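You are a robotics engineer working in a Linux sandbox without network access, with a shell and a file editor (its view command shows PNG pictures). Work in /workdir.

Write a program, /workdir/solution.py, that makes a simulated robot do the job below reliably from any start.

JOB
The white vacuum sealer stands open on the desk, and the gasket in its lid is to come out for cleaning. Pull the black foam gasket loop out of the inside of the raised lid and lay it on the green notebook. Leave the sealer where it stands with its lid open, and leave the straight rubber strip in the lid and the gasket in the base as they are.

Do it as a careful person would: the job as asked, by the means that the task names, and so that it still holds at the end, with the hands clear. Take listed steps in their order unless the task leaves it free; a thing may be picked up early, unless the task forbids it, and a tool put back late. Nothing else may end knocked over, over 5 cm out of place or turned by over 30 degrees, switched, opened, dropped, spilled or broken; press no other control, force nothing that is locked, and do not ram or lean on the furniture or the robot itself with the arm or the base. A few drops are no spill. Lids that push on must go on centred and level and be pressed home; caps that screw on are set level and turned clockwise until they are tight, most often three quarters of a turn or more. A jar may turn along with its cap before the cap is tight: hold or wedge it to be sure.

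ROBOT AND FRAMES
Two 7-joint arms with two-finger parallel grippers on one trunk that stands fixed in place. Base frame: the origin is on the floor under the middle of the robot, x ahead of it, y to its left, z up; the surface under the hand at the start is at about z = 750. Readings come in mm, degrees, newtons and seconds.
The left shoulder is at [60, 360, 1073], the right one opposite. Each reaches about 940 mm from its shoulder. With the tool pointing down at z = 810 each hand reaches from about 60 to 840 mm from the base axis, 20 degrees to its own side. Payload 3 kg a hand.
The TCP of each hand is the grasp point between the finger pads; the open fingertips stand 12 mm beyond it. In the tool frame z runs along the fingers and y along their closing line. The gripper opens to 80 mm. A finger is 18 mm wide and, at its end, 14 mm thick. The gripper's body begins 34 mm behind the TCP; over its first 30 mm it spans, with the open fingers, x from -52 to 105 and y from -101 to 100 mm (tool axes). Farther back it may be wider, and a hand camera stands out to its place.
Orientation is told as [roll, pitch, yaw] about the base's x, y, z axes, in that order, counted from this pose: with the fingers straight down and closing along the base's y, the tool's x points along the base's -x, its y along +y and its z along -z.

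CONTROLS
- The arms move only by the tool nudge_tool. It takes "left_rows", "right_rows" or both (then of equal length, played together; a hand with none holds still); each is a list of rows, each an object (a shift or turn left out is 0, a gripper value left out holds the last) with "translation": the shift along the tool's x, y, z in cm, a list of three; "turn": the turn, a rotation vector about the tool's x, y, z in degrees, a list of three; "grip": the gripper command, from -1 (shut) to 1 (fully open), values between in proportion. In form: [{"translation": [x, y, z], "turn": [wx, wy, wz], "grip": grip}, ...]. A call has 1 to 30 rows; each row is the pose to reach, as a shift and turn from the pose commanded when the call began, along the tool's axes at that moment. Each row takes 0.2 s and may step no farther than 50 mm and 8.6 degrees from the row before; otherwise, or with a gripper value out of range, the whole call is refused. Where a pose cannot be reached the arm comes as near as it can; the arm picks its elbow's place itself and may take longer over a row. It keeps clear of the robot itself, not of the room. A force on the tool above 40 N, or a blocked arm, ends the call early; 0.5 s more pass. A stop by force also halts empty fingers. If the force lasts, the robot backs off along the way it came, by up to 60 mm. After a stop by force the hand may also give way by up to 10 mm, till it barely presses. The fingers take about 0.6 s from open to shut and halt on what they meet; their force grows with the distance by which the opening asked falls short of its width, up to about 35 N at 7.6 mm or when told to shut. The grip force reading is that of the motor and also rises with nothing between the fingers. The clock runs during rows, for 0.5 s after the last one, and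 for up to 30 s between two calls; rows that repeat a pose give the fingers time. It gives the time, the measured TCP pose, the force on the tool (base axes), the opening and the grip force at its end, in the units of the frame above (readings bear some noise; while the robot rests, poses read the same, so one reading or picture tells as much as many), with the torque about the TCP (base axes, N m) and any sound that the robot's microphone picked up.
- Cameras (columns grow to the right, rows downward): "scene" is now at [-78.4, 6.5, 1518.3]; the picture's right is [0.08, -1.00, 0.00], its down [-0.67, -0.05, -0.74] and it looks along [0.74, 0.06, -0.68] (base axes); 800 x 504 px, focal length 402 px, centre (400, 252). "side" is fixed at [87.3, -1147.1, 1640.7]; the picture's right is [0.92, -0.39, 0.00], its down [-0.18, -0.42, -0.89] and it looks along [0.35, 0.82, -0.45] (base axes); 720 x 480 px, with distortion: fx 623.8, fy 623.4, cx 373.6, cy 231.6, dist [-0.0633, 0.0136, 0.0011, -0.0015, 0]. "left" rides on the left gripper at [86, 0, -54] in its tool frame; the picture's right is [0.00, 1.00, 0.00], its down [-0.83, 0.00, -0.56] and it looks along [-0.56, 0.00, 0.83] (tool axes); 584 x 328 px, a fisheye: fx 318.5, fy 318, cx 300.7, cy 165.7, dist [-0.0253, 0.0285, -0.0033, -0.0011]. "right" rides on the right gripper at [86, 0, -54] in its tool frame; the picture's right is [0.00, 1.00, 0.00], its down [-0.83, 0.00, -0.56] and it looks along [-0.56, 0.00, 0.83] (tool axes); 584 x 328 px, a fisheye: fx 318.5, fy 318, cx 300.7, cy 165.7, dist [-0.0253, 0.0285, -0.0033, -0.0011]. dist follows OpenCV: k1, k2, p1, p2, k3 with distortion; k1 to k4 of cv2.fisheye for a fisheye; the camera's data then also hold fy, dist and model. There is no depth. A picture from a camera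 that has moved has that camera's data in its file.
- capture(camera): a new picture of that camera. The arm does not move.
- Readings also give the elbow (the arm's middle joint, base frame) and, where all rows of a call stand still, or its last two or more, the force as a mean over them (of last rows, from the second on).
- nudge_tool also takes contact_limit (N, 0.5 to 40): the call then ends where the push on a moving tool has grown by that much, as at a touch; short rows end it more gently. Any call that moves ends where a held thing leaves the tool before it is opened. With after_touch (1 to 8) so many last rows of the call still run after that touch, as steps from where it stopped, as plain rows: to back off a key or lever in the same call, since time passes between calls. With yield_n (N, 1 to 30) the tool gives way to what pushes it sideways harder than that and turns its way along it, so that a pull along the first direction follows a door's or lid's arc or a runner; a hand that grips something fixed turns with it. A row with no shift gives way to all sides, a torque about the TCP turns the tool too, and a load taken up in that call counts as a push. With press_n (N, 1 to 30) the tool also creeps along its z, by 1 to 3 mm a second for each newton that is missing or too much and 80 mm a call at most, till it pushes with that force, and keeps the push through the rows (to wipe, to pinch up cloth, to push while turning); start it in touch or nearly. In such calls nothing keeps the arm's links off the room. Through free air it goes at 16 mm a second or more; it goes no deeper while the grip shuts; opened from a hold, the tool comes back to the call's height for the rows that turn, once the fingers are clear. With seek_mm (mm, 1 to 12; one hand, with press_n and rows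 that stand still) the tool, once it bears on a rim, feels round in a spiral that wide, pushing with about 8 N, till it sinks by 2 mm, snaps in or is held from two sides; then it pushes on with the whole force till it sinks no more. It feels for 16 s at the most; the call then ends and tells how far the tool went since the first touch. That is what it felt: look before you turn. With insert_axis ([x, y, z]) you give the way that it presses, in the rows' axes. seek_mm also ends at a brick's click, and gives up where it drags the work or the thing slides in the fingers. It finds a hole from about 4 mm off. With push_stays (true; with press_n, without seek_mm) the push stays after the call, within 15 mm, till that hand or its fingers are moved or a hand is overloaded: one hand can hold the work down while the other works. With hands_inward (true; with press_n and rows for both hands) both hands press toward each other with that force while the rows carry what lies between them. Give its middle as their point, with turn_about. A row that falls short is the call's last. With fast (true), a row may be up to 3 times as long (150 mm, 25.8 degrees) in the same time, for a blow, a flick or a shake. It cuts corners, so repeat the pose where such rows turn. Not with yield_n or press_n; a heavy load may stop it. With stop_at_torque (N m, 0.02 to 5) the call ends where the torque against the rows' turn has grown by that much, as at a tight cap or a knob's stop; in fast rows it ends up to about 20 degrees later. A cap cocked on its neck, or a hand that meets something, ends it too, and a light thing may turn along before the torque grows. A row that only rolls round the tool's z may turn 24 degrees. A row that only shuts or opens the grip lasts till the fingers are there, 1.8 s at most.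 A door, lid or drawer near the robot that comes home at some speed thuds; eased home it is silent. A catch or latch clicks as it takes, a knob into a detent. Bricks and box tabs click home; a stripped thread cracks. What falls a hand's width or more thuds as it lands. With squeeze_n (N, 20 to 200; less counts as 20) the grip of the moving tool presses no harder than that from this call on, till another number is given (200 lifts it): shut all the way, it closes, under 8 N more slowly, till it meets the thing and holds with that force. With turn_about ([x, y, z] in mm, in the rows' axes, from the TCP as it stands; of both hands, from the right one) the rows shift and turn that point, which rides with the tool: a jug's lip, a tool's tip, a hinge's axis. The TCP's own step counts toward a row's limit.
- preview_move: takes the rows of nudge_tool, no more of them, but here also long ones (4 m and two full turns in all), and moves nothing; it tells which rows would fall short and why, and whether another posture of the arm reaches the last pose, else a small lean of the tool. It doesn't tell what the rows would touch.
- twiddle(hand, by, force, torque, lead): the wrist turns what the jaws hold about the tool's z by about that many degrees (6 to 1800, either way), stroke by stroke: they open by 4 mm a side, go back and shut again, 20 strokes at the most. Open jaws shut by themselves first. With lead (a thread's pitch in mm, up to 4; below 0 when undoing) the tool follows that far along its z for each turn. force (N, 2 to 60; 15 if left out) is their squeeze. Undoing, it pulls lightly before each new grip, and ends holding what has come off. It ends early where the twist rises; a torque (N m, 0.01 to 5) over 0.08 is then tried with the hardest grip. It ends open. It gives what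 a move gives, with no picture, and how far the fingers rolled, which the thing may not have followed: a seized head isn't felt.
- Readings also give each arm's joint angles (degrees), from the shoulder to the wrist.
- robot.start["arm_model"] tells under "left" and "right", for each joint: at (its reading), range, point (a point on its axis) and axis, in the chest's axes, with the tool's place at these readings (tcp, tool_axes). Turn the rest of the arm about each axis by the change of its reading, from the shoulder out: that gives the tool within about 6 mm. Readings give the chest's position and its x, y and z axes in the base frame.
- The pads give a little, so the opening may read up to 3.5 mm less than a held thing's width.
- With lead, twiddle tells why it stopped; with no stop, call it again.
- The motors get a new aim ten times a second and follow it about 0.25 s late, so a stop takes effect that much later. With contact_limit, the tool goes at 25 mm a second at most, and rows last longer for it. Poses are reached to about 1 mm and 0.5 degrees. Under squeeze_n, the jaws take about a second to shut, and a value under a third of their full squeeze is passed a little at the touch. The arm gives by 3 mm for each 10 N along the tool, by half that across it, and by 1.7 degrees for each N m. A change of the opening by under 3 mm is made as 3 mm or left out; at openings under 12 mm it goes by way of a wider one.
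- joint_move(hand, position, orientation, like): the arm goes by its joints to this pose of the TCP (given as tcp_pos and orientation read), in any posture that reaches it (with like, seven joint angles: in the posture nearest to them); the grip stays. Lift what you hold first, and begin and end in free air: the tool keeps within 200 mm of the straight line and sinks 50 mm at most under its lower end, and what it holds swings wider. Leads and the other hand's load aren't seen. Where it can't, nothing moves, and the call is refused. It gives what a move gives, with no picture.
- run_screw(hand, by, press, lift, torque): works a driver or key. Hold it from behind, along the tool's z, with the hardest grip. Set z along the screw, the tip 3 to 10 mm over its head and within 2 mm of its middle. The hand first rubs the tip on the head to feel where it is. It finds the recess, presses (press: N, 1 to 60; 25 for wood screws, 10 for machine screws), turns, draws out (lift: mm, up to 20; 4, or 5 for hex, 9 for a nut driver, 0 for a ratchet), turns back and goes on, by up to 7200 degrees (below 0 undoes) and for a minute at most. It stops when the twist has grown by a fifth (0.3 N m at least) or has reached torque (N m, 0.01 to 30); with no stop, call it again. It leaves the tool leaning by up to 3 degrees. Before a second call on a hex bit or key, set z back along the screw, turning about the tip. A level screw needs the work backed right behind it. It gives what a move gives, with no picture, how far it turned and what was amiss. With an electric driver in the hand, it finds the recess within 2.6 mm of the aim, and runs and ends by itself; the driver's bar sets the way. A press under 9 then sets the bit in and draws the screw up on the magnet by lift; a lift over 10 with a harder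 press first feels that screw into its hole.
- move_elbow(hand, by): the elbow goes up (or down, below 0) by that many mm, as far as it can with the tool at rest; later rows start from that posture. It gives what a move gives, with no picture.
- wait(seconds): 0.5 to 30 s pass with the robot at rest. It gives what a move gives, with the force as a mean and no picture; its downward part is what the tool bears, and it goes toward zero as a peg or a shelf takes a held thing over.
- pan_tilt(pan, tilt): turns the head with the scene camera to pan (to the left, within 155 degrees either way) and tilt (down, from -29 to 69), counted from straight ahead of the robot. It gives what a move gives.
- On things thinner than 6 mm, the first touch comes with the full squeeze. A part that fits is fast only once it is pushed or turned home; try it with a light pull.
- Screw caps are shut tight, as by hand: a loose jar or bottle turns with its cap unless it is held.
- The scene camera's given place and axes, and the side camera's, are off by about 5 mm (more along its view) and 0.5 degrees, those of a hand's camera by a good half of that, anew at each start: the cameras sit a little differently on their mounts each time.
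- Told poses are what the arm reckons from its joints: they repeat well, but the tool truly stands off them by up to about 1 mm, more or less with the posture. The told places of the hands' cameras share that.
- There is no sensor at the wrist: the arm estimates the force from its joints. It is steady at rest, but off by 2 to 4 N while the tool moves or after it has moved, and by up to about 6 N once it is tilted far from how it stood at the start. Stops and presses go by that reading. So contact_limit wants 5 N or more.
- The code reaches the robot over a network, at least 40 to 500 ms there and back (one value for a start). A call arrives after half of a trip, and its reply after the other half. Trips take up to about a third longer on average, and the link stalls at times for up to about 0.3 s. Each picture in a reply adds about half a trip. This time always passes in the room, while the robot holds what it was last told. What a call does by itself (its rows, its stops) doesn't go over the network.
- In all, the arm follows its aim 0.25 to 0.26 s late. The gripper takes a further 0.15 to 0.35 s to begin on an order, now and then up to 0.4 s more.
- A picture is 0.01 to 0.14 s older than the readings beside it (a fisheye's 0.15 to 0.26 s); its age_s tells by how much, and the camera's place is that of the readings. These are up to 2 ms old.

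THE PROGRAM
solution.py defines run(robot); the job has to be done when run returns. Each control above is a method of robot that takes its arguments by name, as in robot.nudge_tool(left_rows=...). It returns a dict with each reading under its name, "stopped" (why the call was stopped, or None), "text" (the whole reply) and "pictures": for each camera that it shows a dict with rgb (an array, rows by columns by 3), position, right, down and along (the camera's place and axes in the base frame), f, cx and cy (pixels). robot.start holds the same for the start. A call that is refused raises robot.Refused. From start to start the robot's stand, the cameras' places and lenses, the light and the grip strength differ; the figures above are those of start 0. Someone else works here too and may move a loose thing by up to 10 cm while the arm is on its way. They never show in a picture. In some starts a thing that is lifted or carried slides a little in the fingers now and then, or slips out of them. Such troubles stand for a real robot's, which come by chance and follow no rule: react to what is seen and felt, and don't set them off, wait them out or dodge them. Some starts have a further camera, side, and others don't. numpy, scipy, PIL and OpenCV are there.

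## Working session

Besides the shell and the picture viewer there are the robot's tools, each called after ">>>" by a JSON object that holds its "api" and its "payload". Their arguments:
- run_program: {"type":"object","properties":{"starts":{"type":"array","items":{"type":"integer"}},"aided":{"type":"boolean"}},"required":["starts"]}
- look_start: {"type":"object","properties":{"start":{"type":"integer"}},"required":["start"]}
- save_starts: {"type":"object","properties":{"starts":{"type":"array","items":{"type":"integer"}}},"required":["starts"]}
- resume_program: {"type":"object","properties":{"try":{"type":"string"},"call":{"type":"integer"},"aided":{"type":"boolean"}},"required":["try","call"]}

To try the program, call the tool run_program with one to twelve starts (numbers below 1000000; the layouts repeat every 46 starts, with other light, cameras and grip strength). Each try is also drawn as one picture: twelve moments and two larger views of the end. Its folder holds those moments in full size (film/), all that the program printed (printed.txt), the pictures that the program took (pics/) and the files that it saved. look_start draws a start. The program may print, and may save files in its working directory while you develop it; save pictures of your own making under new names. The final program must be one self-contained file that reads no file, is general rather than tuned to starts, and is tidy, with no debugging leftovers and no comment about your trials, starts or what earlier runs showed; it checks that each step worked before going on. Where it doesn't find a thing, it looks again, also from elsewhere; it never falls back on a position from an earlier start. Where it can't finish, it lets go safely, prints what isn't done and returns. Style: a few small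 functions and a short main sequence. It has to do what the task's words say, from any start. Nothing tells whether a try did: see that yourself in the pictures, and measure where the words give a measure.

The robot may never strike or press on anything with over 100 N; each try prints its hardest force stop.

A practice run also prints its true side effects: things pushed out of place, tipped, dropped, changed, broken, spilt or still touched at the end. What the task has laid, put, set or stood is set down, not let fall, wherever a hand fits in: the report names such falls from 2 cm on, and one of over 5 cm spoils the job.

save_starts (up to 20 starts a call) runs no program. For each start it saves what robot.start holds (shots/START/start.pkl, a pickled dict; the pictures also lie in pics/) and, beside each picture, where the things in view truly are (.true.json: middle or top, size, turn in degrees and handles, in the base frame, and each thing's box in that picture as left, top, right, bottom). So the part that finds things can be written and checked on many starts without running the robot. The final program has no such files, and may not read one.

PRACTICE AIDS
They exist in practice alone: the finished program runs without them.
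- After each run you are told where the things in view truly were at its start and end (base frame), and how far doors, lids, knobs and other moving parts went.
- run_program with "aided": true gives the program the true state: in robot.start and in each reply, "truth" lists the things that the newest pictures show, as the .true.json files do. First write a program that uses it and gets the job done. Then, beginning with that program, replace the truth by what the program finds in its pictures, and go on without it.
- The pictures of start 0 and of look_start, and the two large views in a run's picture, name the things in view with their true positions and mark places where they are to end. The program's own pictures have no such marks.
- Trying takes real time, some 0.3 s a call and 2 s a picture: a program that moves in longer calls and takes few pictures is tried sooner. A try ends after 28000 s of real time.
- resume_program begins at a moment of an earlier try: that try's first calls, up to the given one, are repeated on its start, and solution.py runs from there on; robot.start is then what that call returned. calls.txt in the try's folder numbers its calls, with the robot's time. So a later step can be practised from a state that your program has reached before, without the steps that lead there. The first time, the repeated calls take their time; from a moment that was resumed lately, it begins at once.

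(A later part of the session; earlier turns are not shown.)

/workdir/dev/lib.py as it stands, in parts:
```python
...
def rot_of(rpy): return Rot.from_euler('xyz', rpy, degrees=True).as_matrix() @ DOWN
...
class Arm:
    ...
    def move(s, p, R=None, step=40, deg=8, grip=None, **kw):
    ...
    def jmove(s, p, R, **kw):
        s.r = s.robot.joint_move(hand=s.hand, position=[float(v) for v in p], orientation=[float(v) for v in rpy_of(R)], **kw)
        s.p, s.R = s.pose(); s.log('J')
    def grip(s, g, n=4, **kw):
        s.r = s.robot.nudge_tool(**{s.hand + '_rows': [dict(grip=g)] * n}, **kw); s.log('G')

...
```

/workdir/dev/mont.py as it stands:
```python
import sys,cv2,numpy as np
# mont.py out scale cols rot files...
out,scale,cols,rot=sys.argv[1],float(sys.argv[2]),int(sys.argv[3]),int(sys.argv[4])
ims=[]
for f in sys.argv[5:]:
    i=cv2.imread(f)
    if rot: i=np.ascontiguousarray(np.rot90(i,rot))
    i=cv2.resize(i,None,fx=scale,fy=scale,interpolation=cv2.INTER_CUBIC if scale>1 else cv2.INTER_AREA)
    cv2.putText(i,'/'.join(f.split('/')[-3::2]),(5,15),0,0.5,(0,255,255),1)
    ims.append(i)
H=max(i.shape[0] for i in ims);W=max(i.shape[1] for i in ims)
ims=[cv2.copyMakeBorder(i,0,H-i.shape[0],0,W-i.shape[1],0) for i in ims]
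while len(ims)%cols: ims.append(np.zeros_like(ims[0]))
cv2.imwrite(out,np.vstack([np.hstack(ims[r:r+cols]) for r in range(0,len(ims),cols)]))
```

View /tmp/a.png

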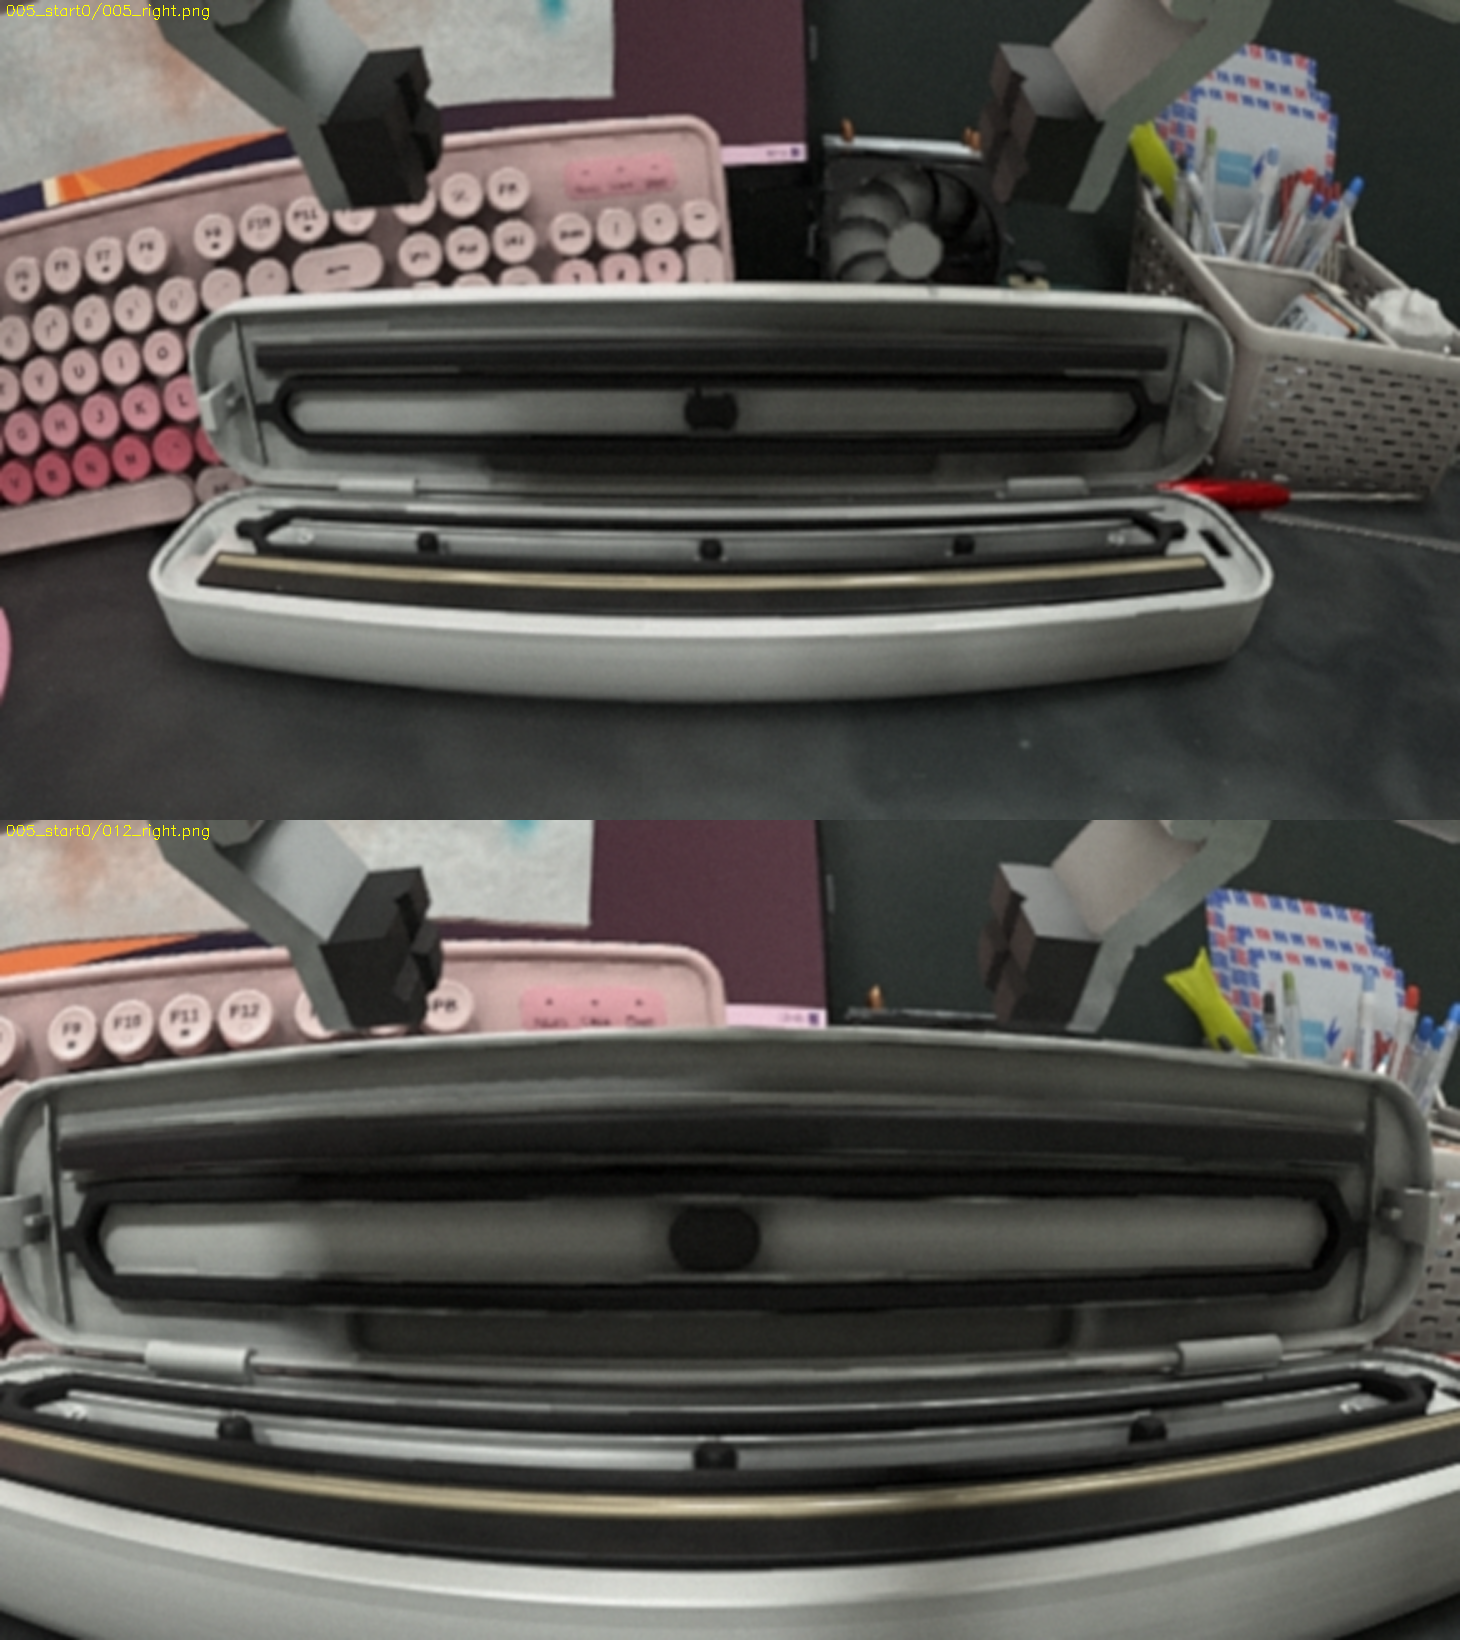

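View /tmp/b.png

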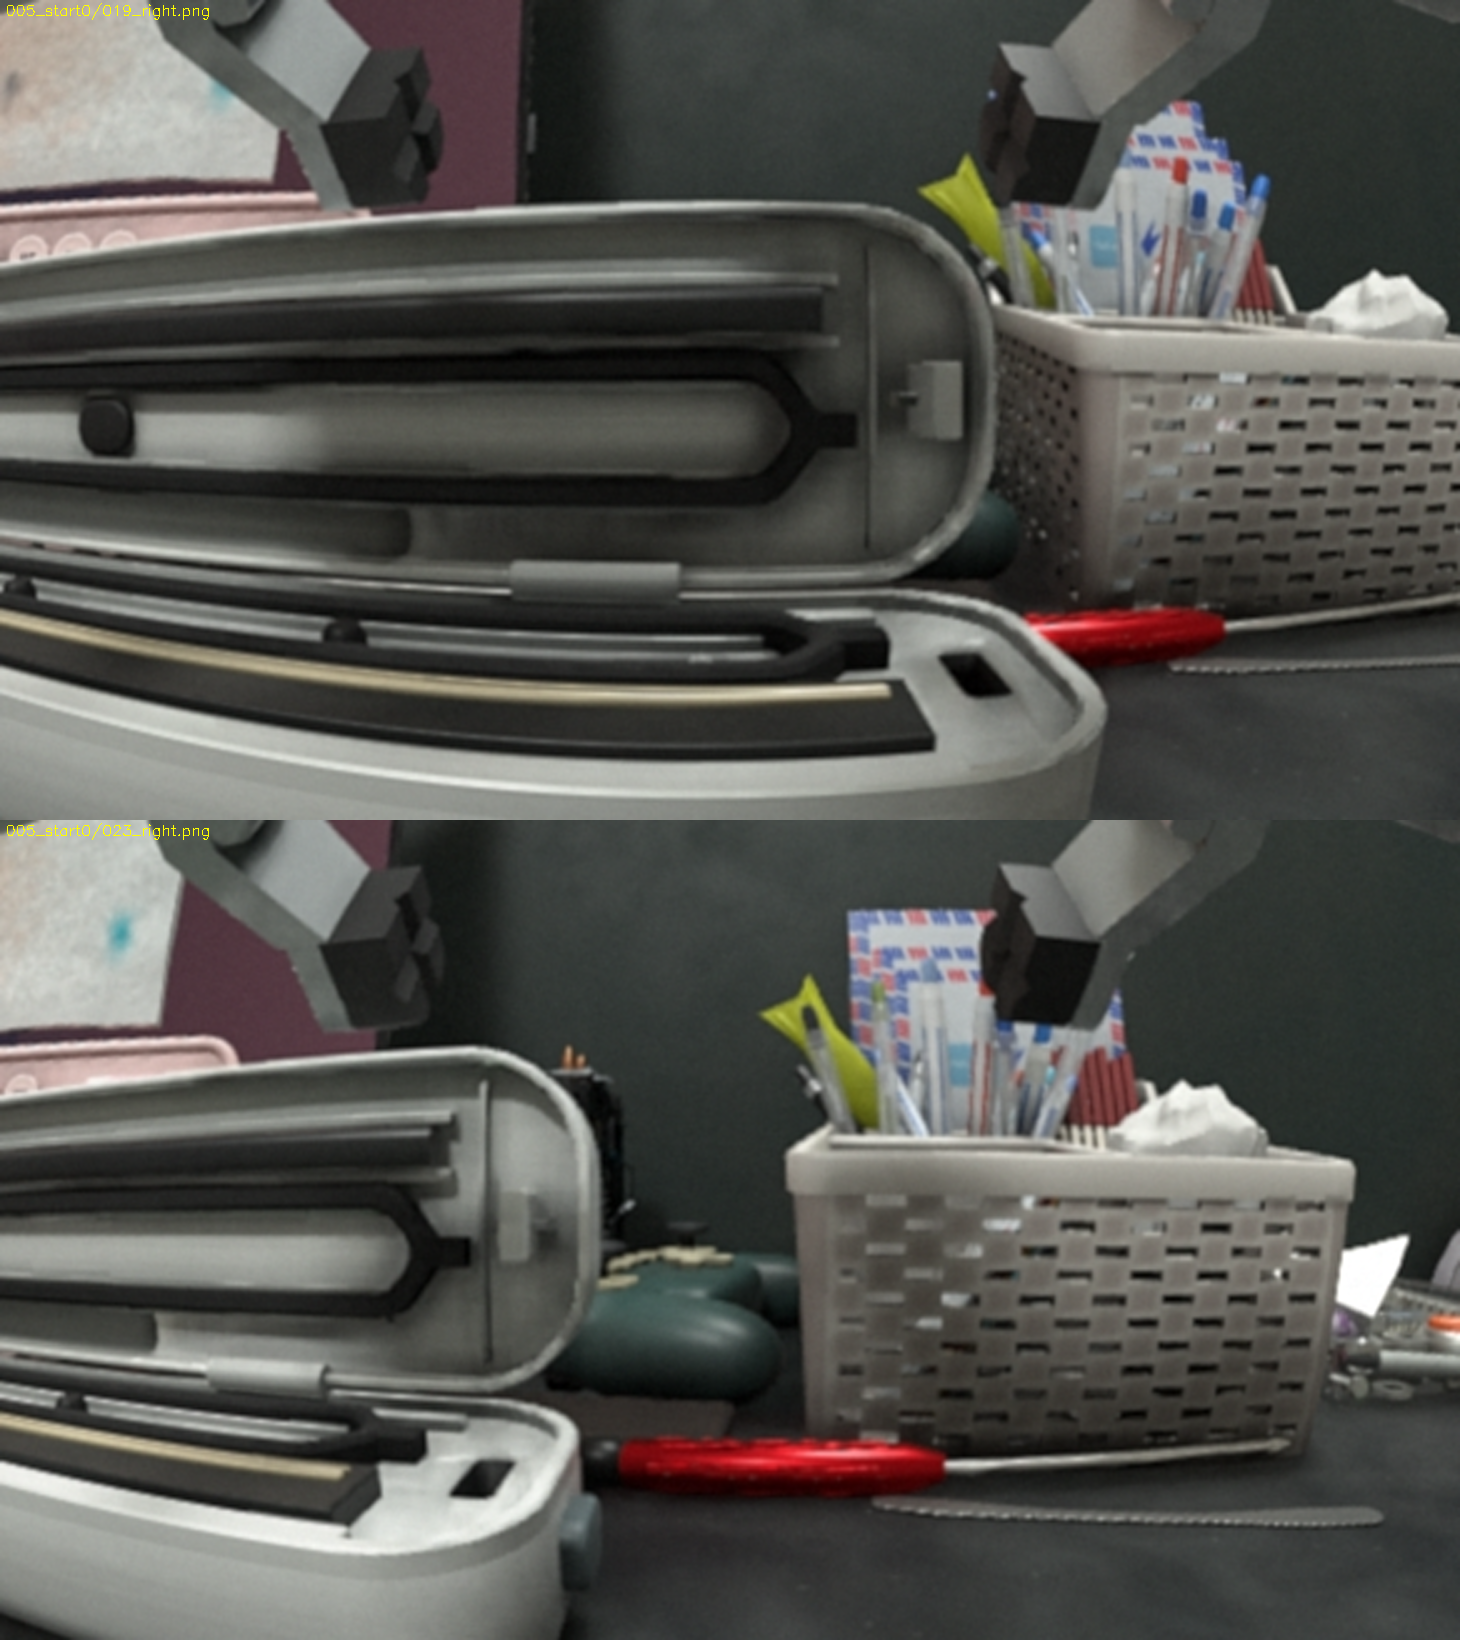

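View /tmp/c.png

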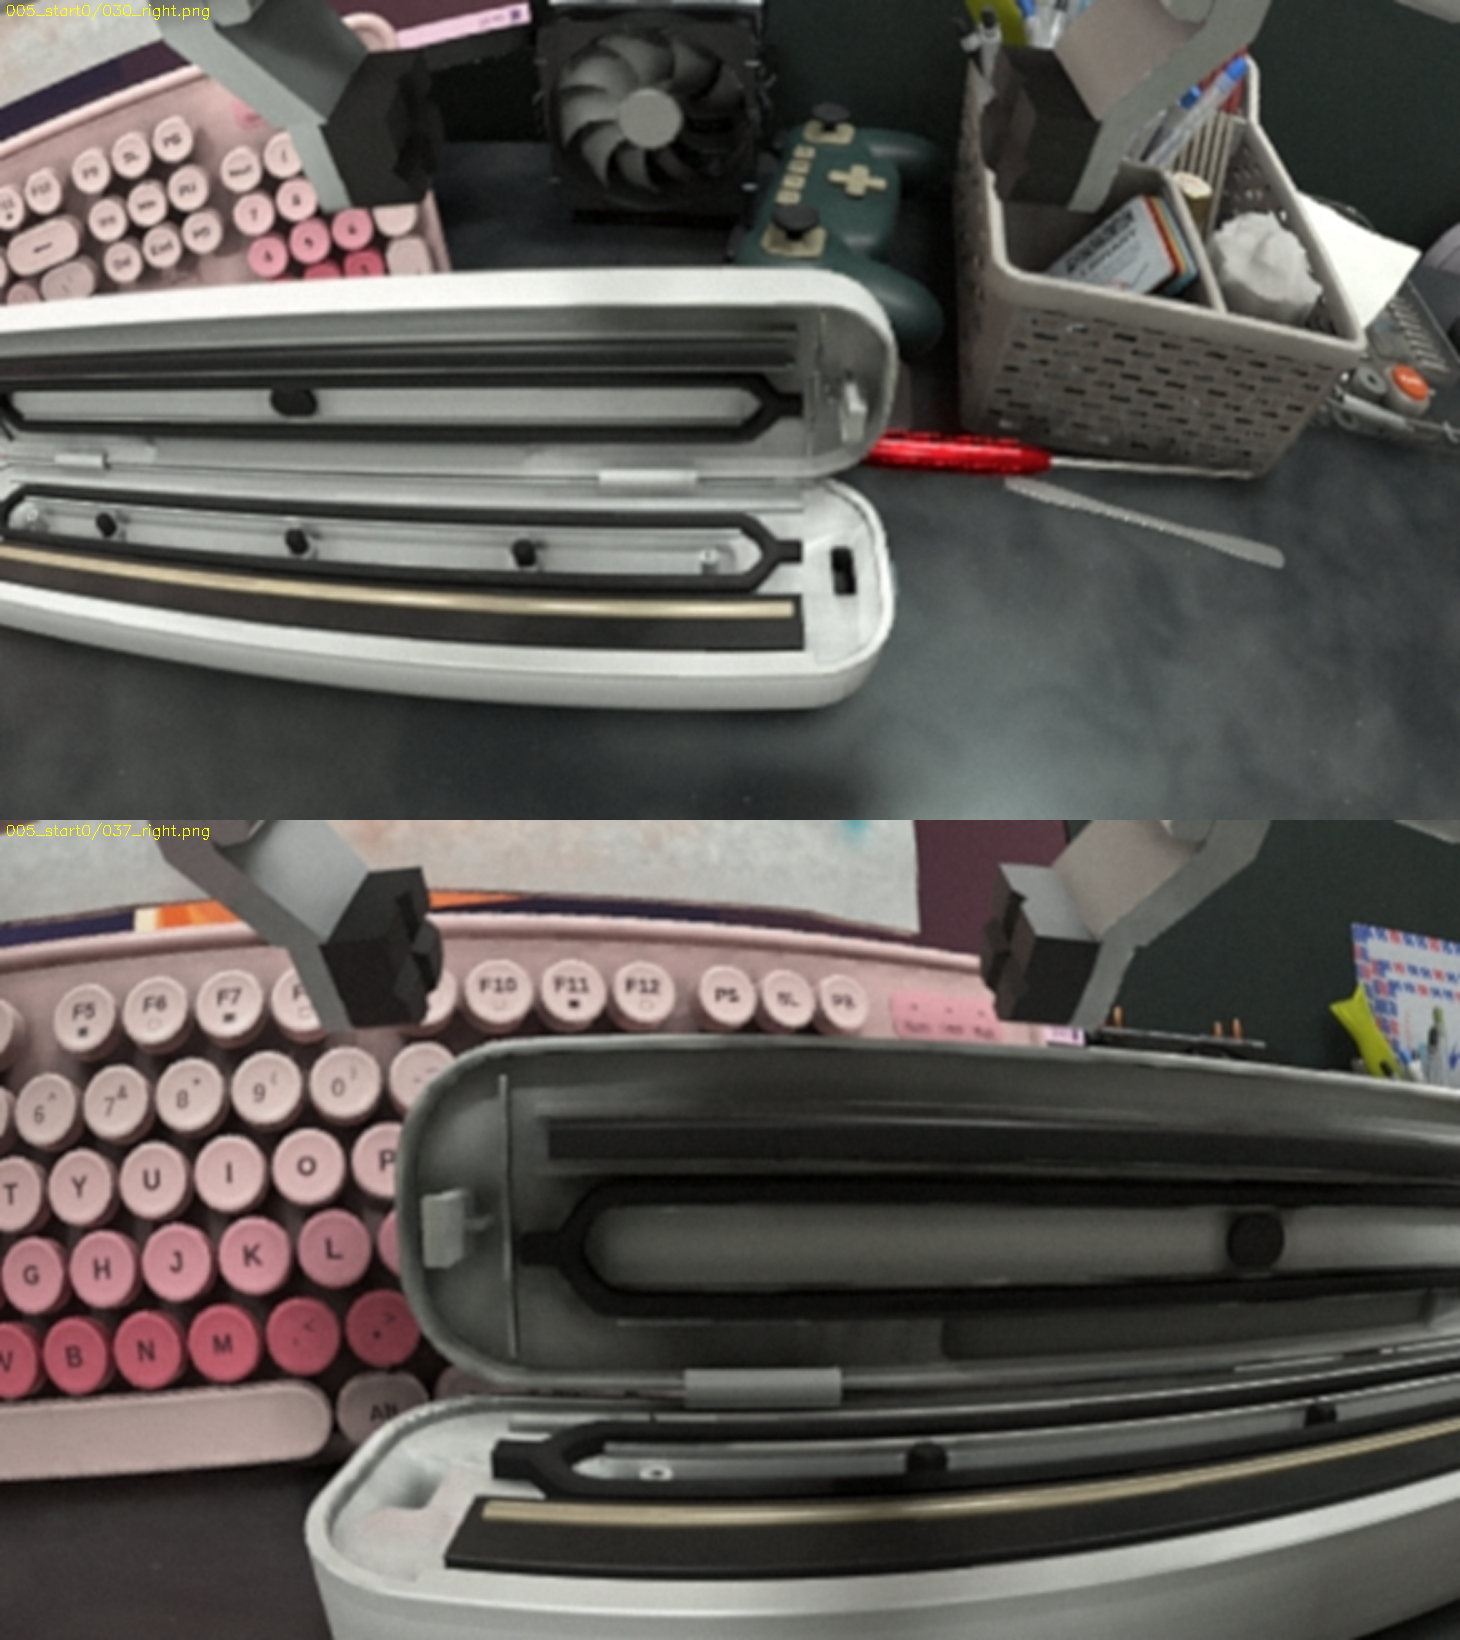

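```bash
cd /workdir && cat > dev/cam.py <<'EOF'
import json,cv2,numpy as np
from scipy.spatial.transform import Rotation as Rot
def load(path):
    c=json.load(open(path.replace('.png','.json')))
    c={k:(np.array(v) if isinstance(v,list) else v) for k,v in c.items()}
    c['rgb']=cv2.imread(path)[:,:,::-1].copy(); return c
def project(c,P):
    Q=(np.asarray(P,float)-c['position'])@np.array([c['right'],c['down'],c['along']]).T
    if c.get('model')=='fisheye':
        r=np.hypot(Q[...,0],Q[...,1])+1e-9; t=np.arctan2(r,Q[...,2]); k=c['dist']
        s=t*(1+k[0]*t**2+k[1]*t**4+k[2]*t**6+k[3]*t**8)/r
        x,y=Q[...,0]*s,Q[...,1]*s
    else:
        x,y=Q[...,0]/Q[...,2],Q[...,1]/Q[...,2]
        if 'dist' in c:
            k1,k2,p1,p2,k3=c['dist']; r2=x*x+y*y; g=1+k1*r2+k2*r2*r2+k3*r2**3
            x,y=x*g+2*p1*x*y+p2*(r2+2*x*x),y*g+p1*(r2+2*y*y)+2*p2*x*y
    return np.stack([c['cx']+c['f']*x,c['cy']+c.get('fy',c['f'])*y],-1)
def ray(c,px):
    px=np.asarray(px,float)
    x,y=(px[...,0]-c['cx'])/c['f'],(px[...,1]-c['cy'])/c.get('fy',c['f'])
    if c.get('model')=='fisheye':
        d=np.hypot(x,y)+1e-9;t=d.copy();k=c['dist']
        for _ in range(10): t=d/(1+k[0]*t**2+k[1]*t**4+k[2]*t**6+k[3]*t**8)
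        v=np.stack([x/d*np.sin(t),y/d*np.sin(t),np.cos(t)],-1)
    else: v=np.stack([x,y,np.ones_like(x)],-1)
    v=v@np.array([c['right'],c['down'],c['along']]); return v/np.linalg.norm(v,axis=-1,keepdims=True)
def ortho(c,o,ex,ey,xs,ys):
    P=o+xs[None,:,None]*ex+ys[:,None,None]*ey
    m=project(c,P).astype(np.float32)
    return cv2.remap(c['rgb'],m[...,0],m[...,1],cv2.INTER_CUBIC)
def tri(obs):
    A=np.zeros((3,3));b=np.zeros(3)
    for c,px in obs:
        d=ray(c,px);M=np.eye(3)-np.outer(d,d);A+=M;b+=M@c['position']
    p=np.linalg.solve(A,b)
    return p,[np.round(project(c,p)-px,1) for c,px in obs]
YAW=np.radians(7.6)
N=np.array([np.cos(YAW),np.sin(YAW),0]);U=np.array([-np.sin(YAW),np.cos(YAW),0]);W=np.array([0,0,1.])
def gam(i,g=0.55): return (255*(i/255.)**g).astype(np.uint8)
EOF
cat > /tmp/o.py <<'EOF'
import sys; sys.path.insert(0,'dev')
from cam import *
o=np.array([749,16,784.])
T=np.radians(3); Wl=W*np.cos(T)+N*np.sin(T); Nl=N*np.cos(T)-W*np.sin(T)
rows=[]
for k in ['016','019','023','027','030','005']:
    c=load(f'runs/005_start0/pics/{k}_right.png')
    s=8
    xs=np.arange(90,190,1/s); ys=np.arange(70,-5,-1/s)
    i=gam(ortho(c,o+Nl*1,-U,Wl,xs,ys))[:,:,::-1].copy()
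    for x in range(90,190,10): cv2.line(i,((x-90)*s,0),((x-90)*s,10),(0,255,255),1); cv2.putText(i,str(x),((x-90)*s,22),0,0.4,(0,255,255))
    for y in range(0,70,10): cv2.line(i,(0,(70-y)*s),(10,(70-y)*s),(0,255,255),1); cv2.putText(i,str(y),(12,(70-y)*s),0,0.4,(0,255,255))
    cv2.putText(i,k+str(np.round((c['position']-o)@np.array([N,U,W]).T)),(300,590),0,0.6,(0,0,255),2)
    rows.append(i)
cv2.imwrite('/tmp/a.png',np.vstack([np.hstack(rows[r:r+2]) for r in (0,2,4)]))
EOF
python3 /tmp/o.py
```

```text
(no output)
```

View /tmp/a.png

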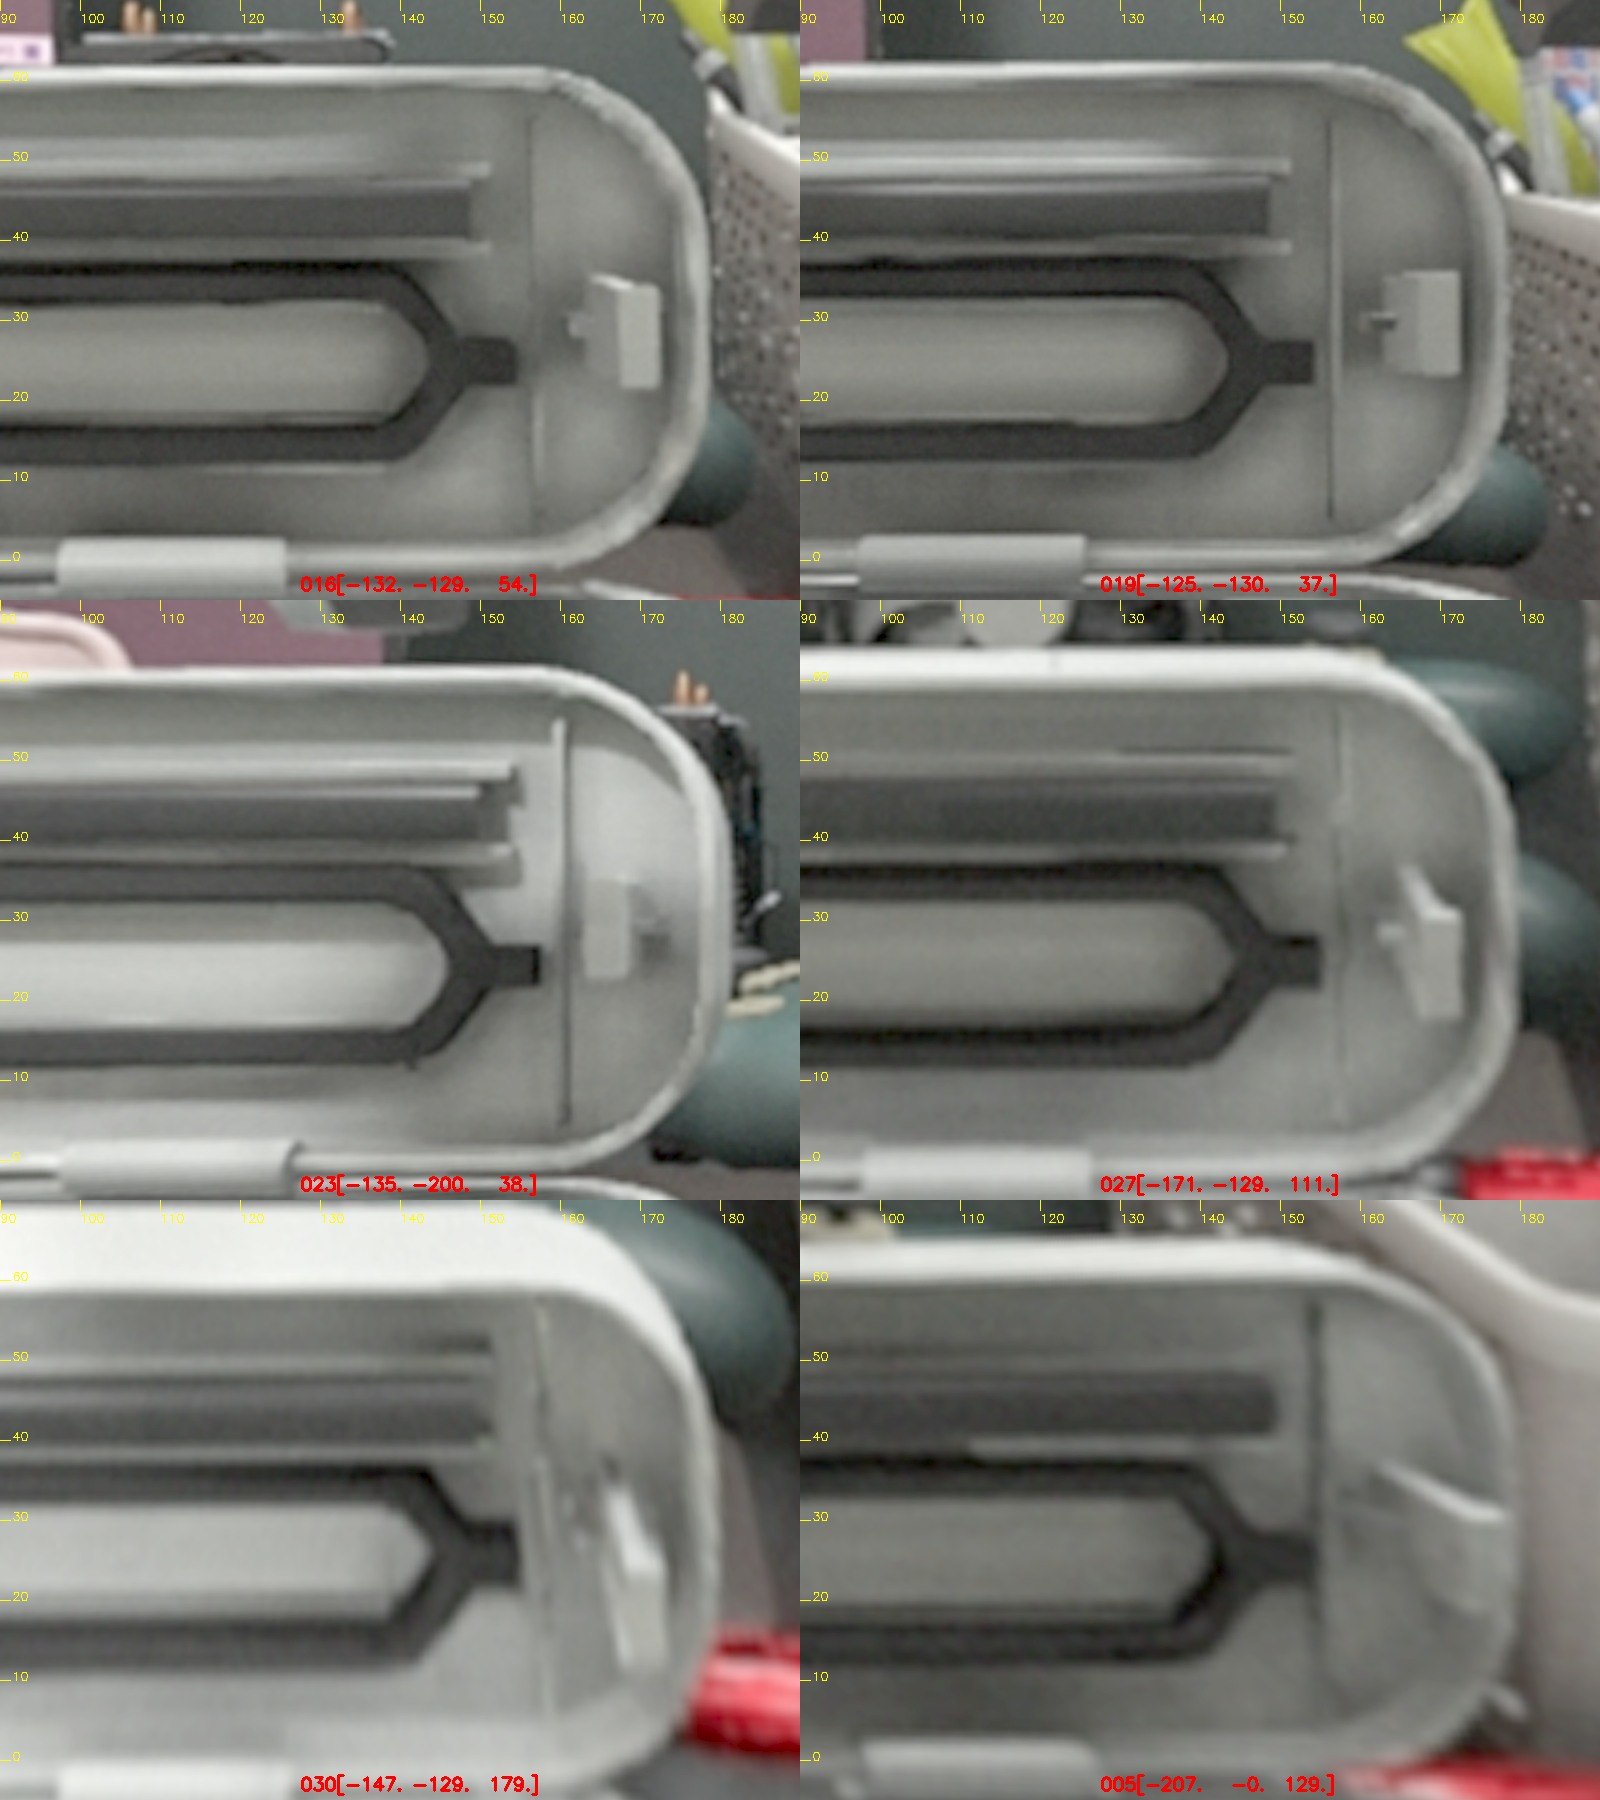

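```bash
cd /workdir && cat > dev/e2.py <<'EOF'
def run(robot):
    L = Arm(robot, 'left'); A = Arm(robot, 'right')
    def shot(tag):
        robot.wait(seconds=0.5)
        r = robot.capture(camera='left')
        print('SHOT', tag, r.get('right_tcp_pos'), r.get('right_orientation'), r.get('right_finger_gap'))
    # left camera looks along -y horizontally
    L.move([480, 260, 1000])
    R = rot_of([0, 0, -90]) @ Rot.from_euler('y', 0, degrees=True).as_matrix()
    R = Rot.from_euler('x', -50, degrees=True).as_matrix() @ R
    L.move([480, 130, 1000], R)
    A.move([480, -70, 945], rot_of([0, 0, 0]), grip=-0.7); shot('side')
    A.move([480, -20, 945], rot_of([0, 0, 90])); shot('front')
    A.move([480, 40, 935], rot_of([0, 0, 90])); shot('front near')
    A.move([480, -20, 945], rot_of([0, 0, 90]), grip=1); shot('front open')
    A.move([480, -70, 945], rot_of([0, 0, 45]), grip=-0.7); shot('45')
    robot.capture(camera='right')
    A.grip(-1, 6); robot.capture(camera='right')
EOF
cat dev/lib.py dev/e2.py > solution.py
```

```text
(no output)
```

>>> {"api": "run_program", "payload": {"starts": [0]}}

```text
start 0: the program ran to its end; ended at 26 s after 20 calls; force stops 0; side effects: none; picture: runs/006_start0/film.png
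truly, at the start (base frame, mm): sealer lid middle [763.0, 18.0, 815.0], turned to 93.0 degrees (shut 0.0, open 93.0); pink mouse top button middle [581.0, 367.0, 783.0], slid to -0.0 (shut 0.0, open 1.0); function one key middle [683.0, 355.0, 861.0], slid to -0.0 (shut 0.0, open 3.0); escape key middle [662.0, 387.0, 861.0], slid to -0.0 (shut 0.0, open 3.0); function two key middle [693.0, 339.0, 861.0], slid to -0.0 (shut 0.0, open 3.0); round mouse mat middle [568.0, 317.0, 751.0], turned -90.0 degrees; function three key middle [703.0, 323.0, 861.0], slid to -0.0 (shut 0.0, open 3.0); pink mouse middle [579.0, 355.0, 769.0], turned -8.0 degrees; one key middle [668.0, 368.0, 840.0], slid to -0.0 (shut 0.0, open 3.0); two key middle [678.0, 352.0, 840.0], slid to -0.0 (shut 0.0, open 3.0); function four key middle [713.0, 307.0, 861.0], slid to -0.0 (shut 0.0, open 3.0); grave key middle [658.0, 384.0, 840.0], slid to -0.0 (shut 0.0, open 3.0); three key middle [688.0, 336.0, 840.0], slid to -0.0 (shut 0.0, open 3.0); rubber sealing strip length middle [771.0, -108.0, 829.0], turned to -0.0 degrees (shut 0.0, open 50.0); four key middle [699.0, 320.0, 840.0], slid to -0.0 (shut 0.0, open 3.0); pink mouse left button middle [570.0, 389.0, 774.0], slid to -0.0 (shut 0.0, open 1.0)
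truly, at the end (base frame, mm): sealer lid middle [763.0, 18.0, 815.0], turned to 93.0 degrees (shut 0.0, open 93.0); notebook middle [490.0, -120.0, 756.0], turned -90.0 degrees; scrap of tape middle [587.0, 68.0, 751.0], turned -70.0 degrees; lower foam gasket middle [725.0, 13.0, 781.0], turned -82.0 degrees; rubber sealing strip length middle [760.0, -25.0, 829.0], turned to 0.2 degrees (shut 0.0, open 50.0); rubber sealing strip length middle [765.0, -67.0, 829.0], turned to 0.0 degrees (shut 0.0, open 50.0); rubber sealing strip length middle [737.0, 141.0, 829.0], turned to -0.0 degrees (shut 0.0, open 50.0); vacuum sealer middle [720.0, 12.0, 768.0], turned -82.0 degrees; rubber sealing strip middle [754.0, 17.0, 829.0], turned -82.0 degrees; rubber sealing strip length middle [743.0, 100.0, 829.0], turned to 0.0 degrees (shut 0.0, open 50.0); rubber sealing strip length middle [771.0, -108.0, 829.0], turned to -0.0 degrees (shut 0.0, open 50.0); upper foam gasket middle [754.0, 16.0, 809.0], turned -82.0 degrees; rubber sealing strip length middle [749.0, 58.0, 829.0], turned to 0.2 degrees (shut 0.0, open 50.0); function five key middle [728.0, 283.0, 861.0], slid to -0.0 (shut 0.0, open 3.0); function six key middle [738.0, 267.0, 861.0], slid to -0.0 (shut 0.0, open 3.0); round mouse mat middle [568.0, 317.0, 751.0], turned -90.0 degrees
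truly, parts that move: sealer lid turns from 0 (shut) to 93 (open) degrees: 93 at the start, 93 to 93 on the way, 93 at the end; pink mouse top button slides from 0 (shut) to 1 (open) mm: -0 at the start, -0 to -0 on the way, -0 at the end; function one key slides from 0 (shut) to 3 (open) mm: -0 at the start, -0 to -0 on the way, -0 at the end; escape key slides from 0 (shut) to 3 (open) mm: -0 at the start, -0 to -0 on the way, -0 at the end; function two key slides from 0 (shut) to 3 (open) mm: -0 at the start, -0 to -0 on the way, -0 at the end; function three key slides from 0 (shut) to 3 (open) mm: -0 at the start, -0 to -0 on the way, -0 at the end; one key slides from 0 (shut) to 3 (open) mm: -0 at the start, -0 to -0 on the way, -0 at the end; two key slides from 0 (shut) to 3 (open) mm: -0 at the start, -0 to -0 on the way, -0 at the end
 left t 0.9 [480.3, 260.1, 999.9] [-0.1, 0.0, 0.0] F [0.2, -1.1, 0.9] gap 80.2 0.2 q [7.7, -14.4, 5.6, 145.8, 1.9, 48.5, 11.8] stop None []
 left t 4.3 [480.3, 130.3, 1000.0] [0.5, -50.0, -90.4] F [-1.7, 1.0, 0.1] gap 80.2 0.0 q [42.8, -8.4, -25.6, 145.1, 66.9, 48.4, -123.1] stop None []
 right t 6.1 [480.5, -70.1, 944.4] [-0.2, 0.1, -0.3] F [-0.4, -1.3, 1.3] gap 12.5 0.1 q [22.6, 4.3, 12.0, 133.9, -1.5, 42.2, 36.0] stop None []
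SHOT side None None None
 right t 11.1 [480.8, -20.0, 944.5] [-0.1, 0.0, 90.2] F [-2.1, -0.3, 1.7] gap 12.5 0.1 q [19.8, 9.0, 19.3, 128.0, -4.4, 43.5, -48.1] stop None []
SHOT front None None None
 right t 14.0 [479.9, 40.3, 934.3] [-0.1, 0.1, 90.0] F [-1.7, 0.0, 1.1] gap 12.5 0.1 q [24.1, 16.3, 20.2, 119.8, -8.1, 45.1, -40.7] stop None []
SHOT front near None None None
 right t 17.4 [479.9, -19.6, 945.0] [-0.3, 0.0, 90.0] F [-2.1, -0.6, 2.0] gap 80.2 0.1 q [19.5, 8.9, 19.6, 128.1, -4.6, 43.4, -47.8] stop None []
SHOT front open None None None
 right t 21.2 [480.2, -70.6, 944.4] [0.1, -0.2, 45.0] F [-1.9, 1.2, 1.7] gap 11.8 0.0 q [19.2, 4.1, 15.4, 134.2, -1.4, 41.6, -9.5] stop None []
SHOT 45 None None None
G right t 25.8 [480.1, -70.2, 944.5] [0.1, -0.2, 44.8] F [-1.5, 0.3, 1.7] gap 0.0 27.3 q [19.2, 4.1, 15.4, 134.2, -1.5, 41.7, -9.1] stop None []
```

```bash
cd /workdir && ls runs/006_start0/pics/*.png; python3 dev/mont.py /tmp/a.png 1.5 2 0 $(ls runs/006_start0/pics/*.png | tail -7)
```

```text
runs/006_start0/pics/000_left.png
runs/006_start0/pics/000_right.png
runs/006_start0/pics/000_scene.png
runs/006_start0/pics/000_side.png
runs/006_start0/pics/006_left.png
runs/006_start0/pics/010_left.png
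runs/006_start0/pics/013_left.png
runs/006_start0/pics/017_left.png
runs/006_start0/pics/021_left.png
runs/006_start0/pics/022_right.png
runs/006_start0/pics/024_right.png
```

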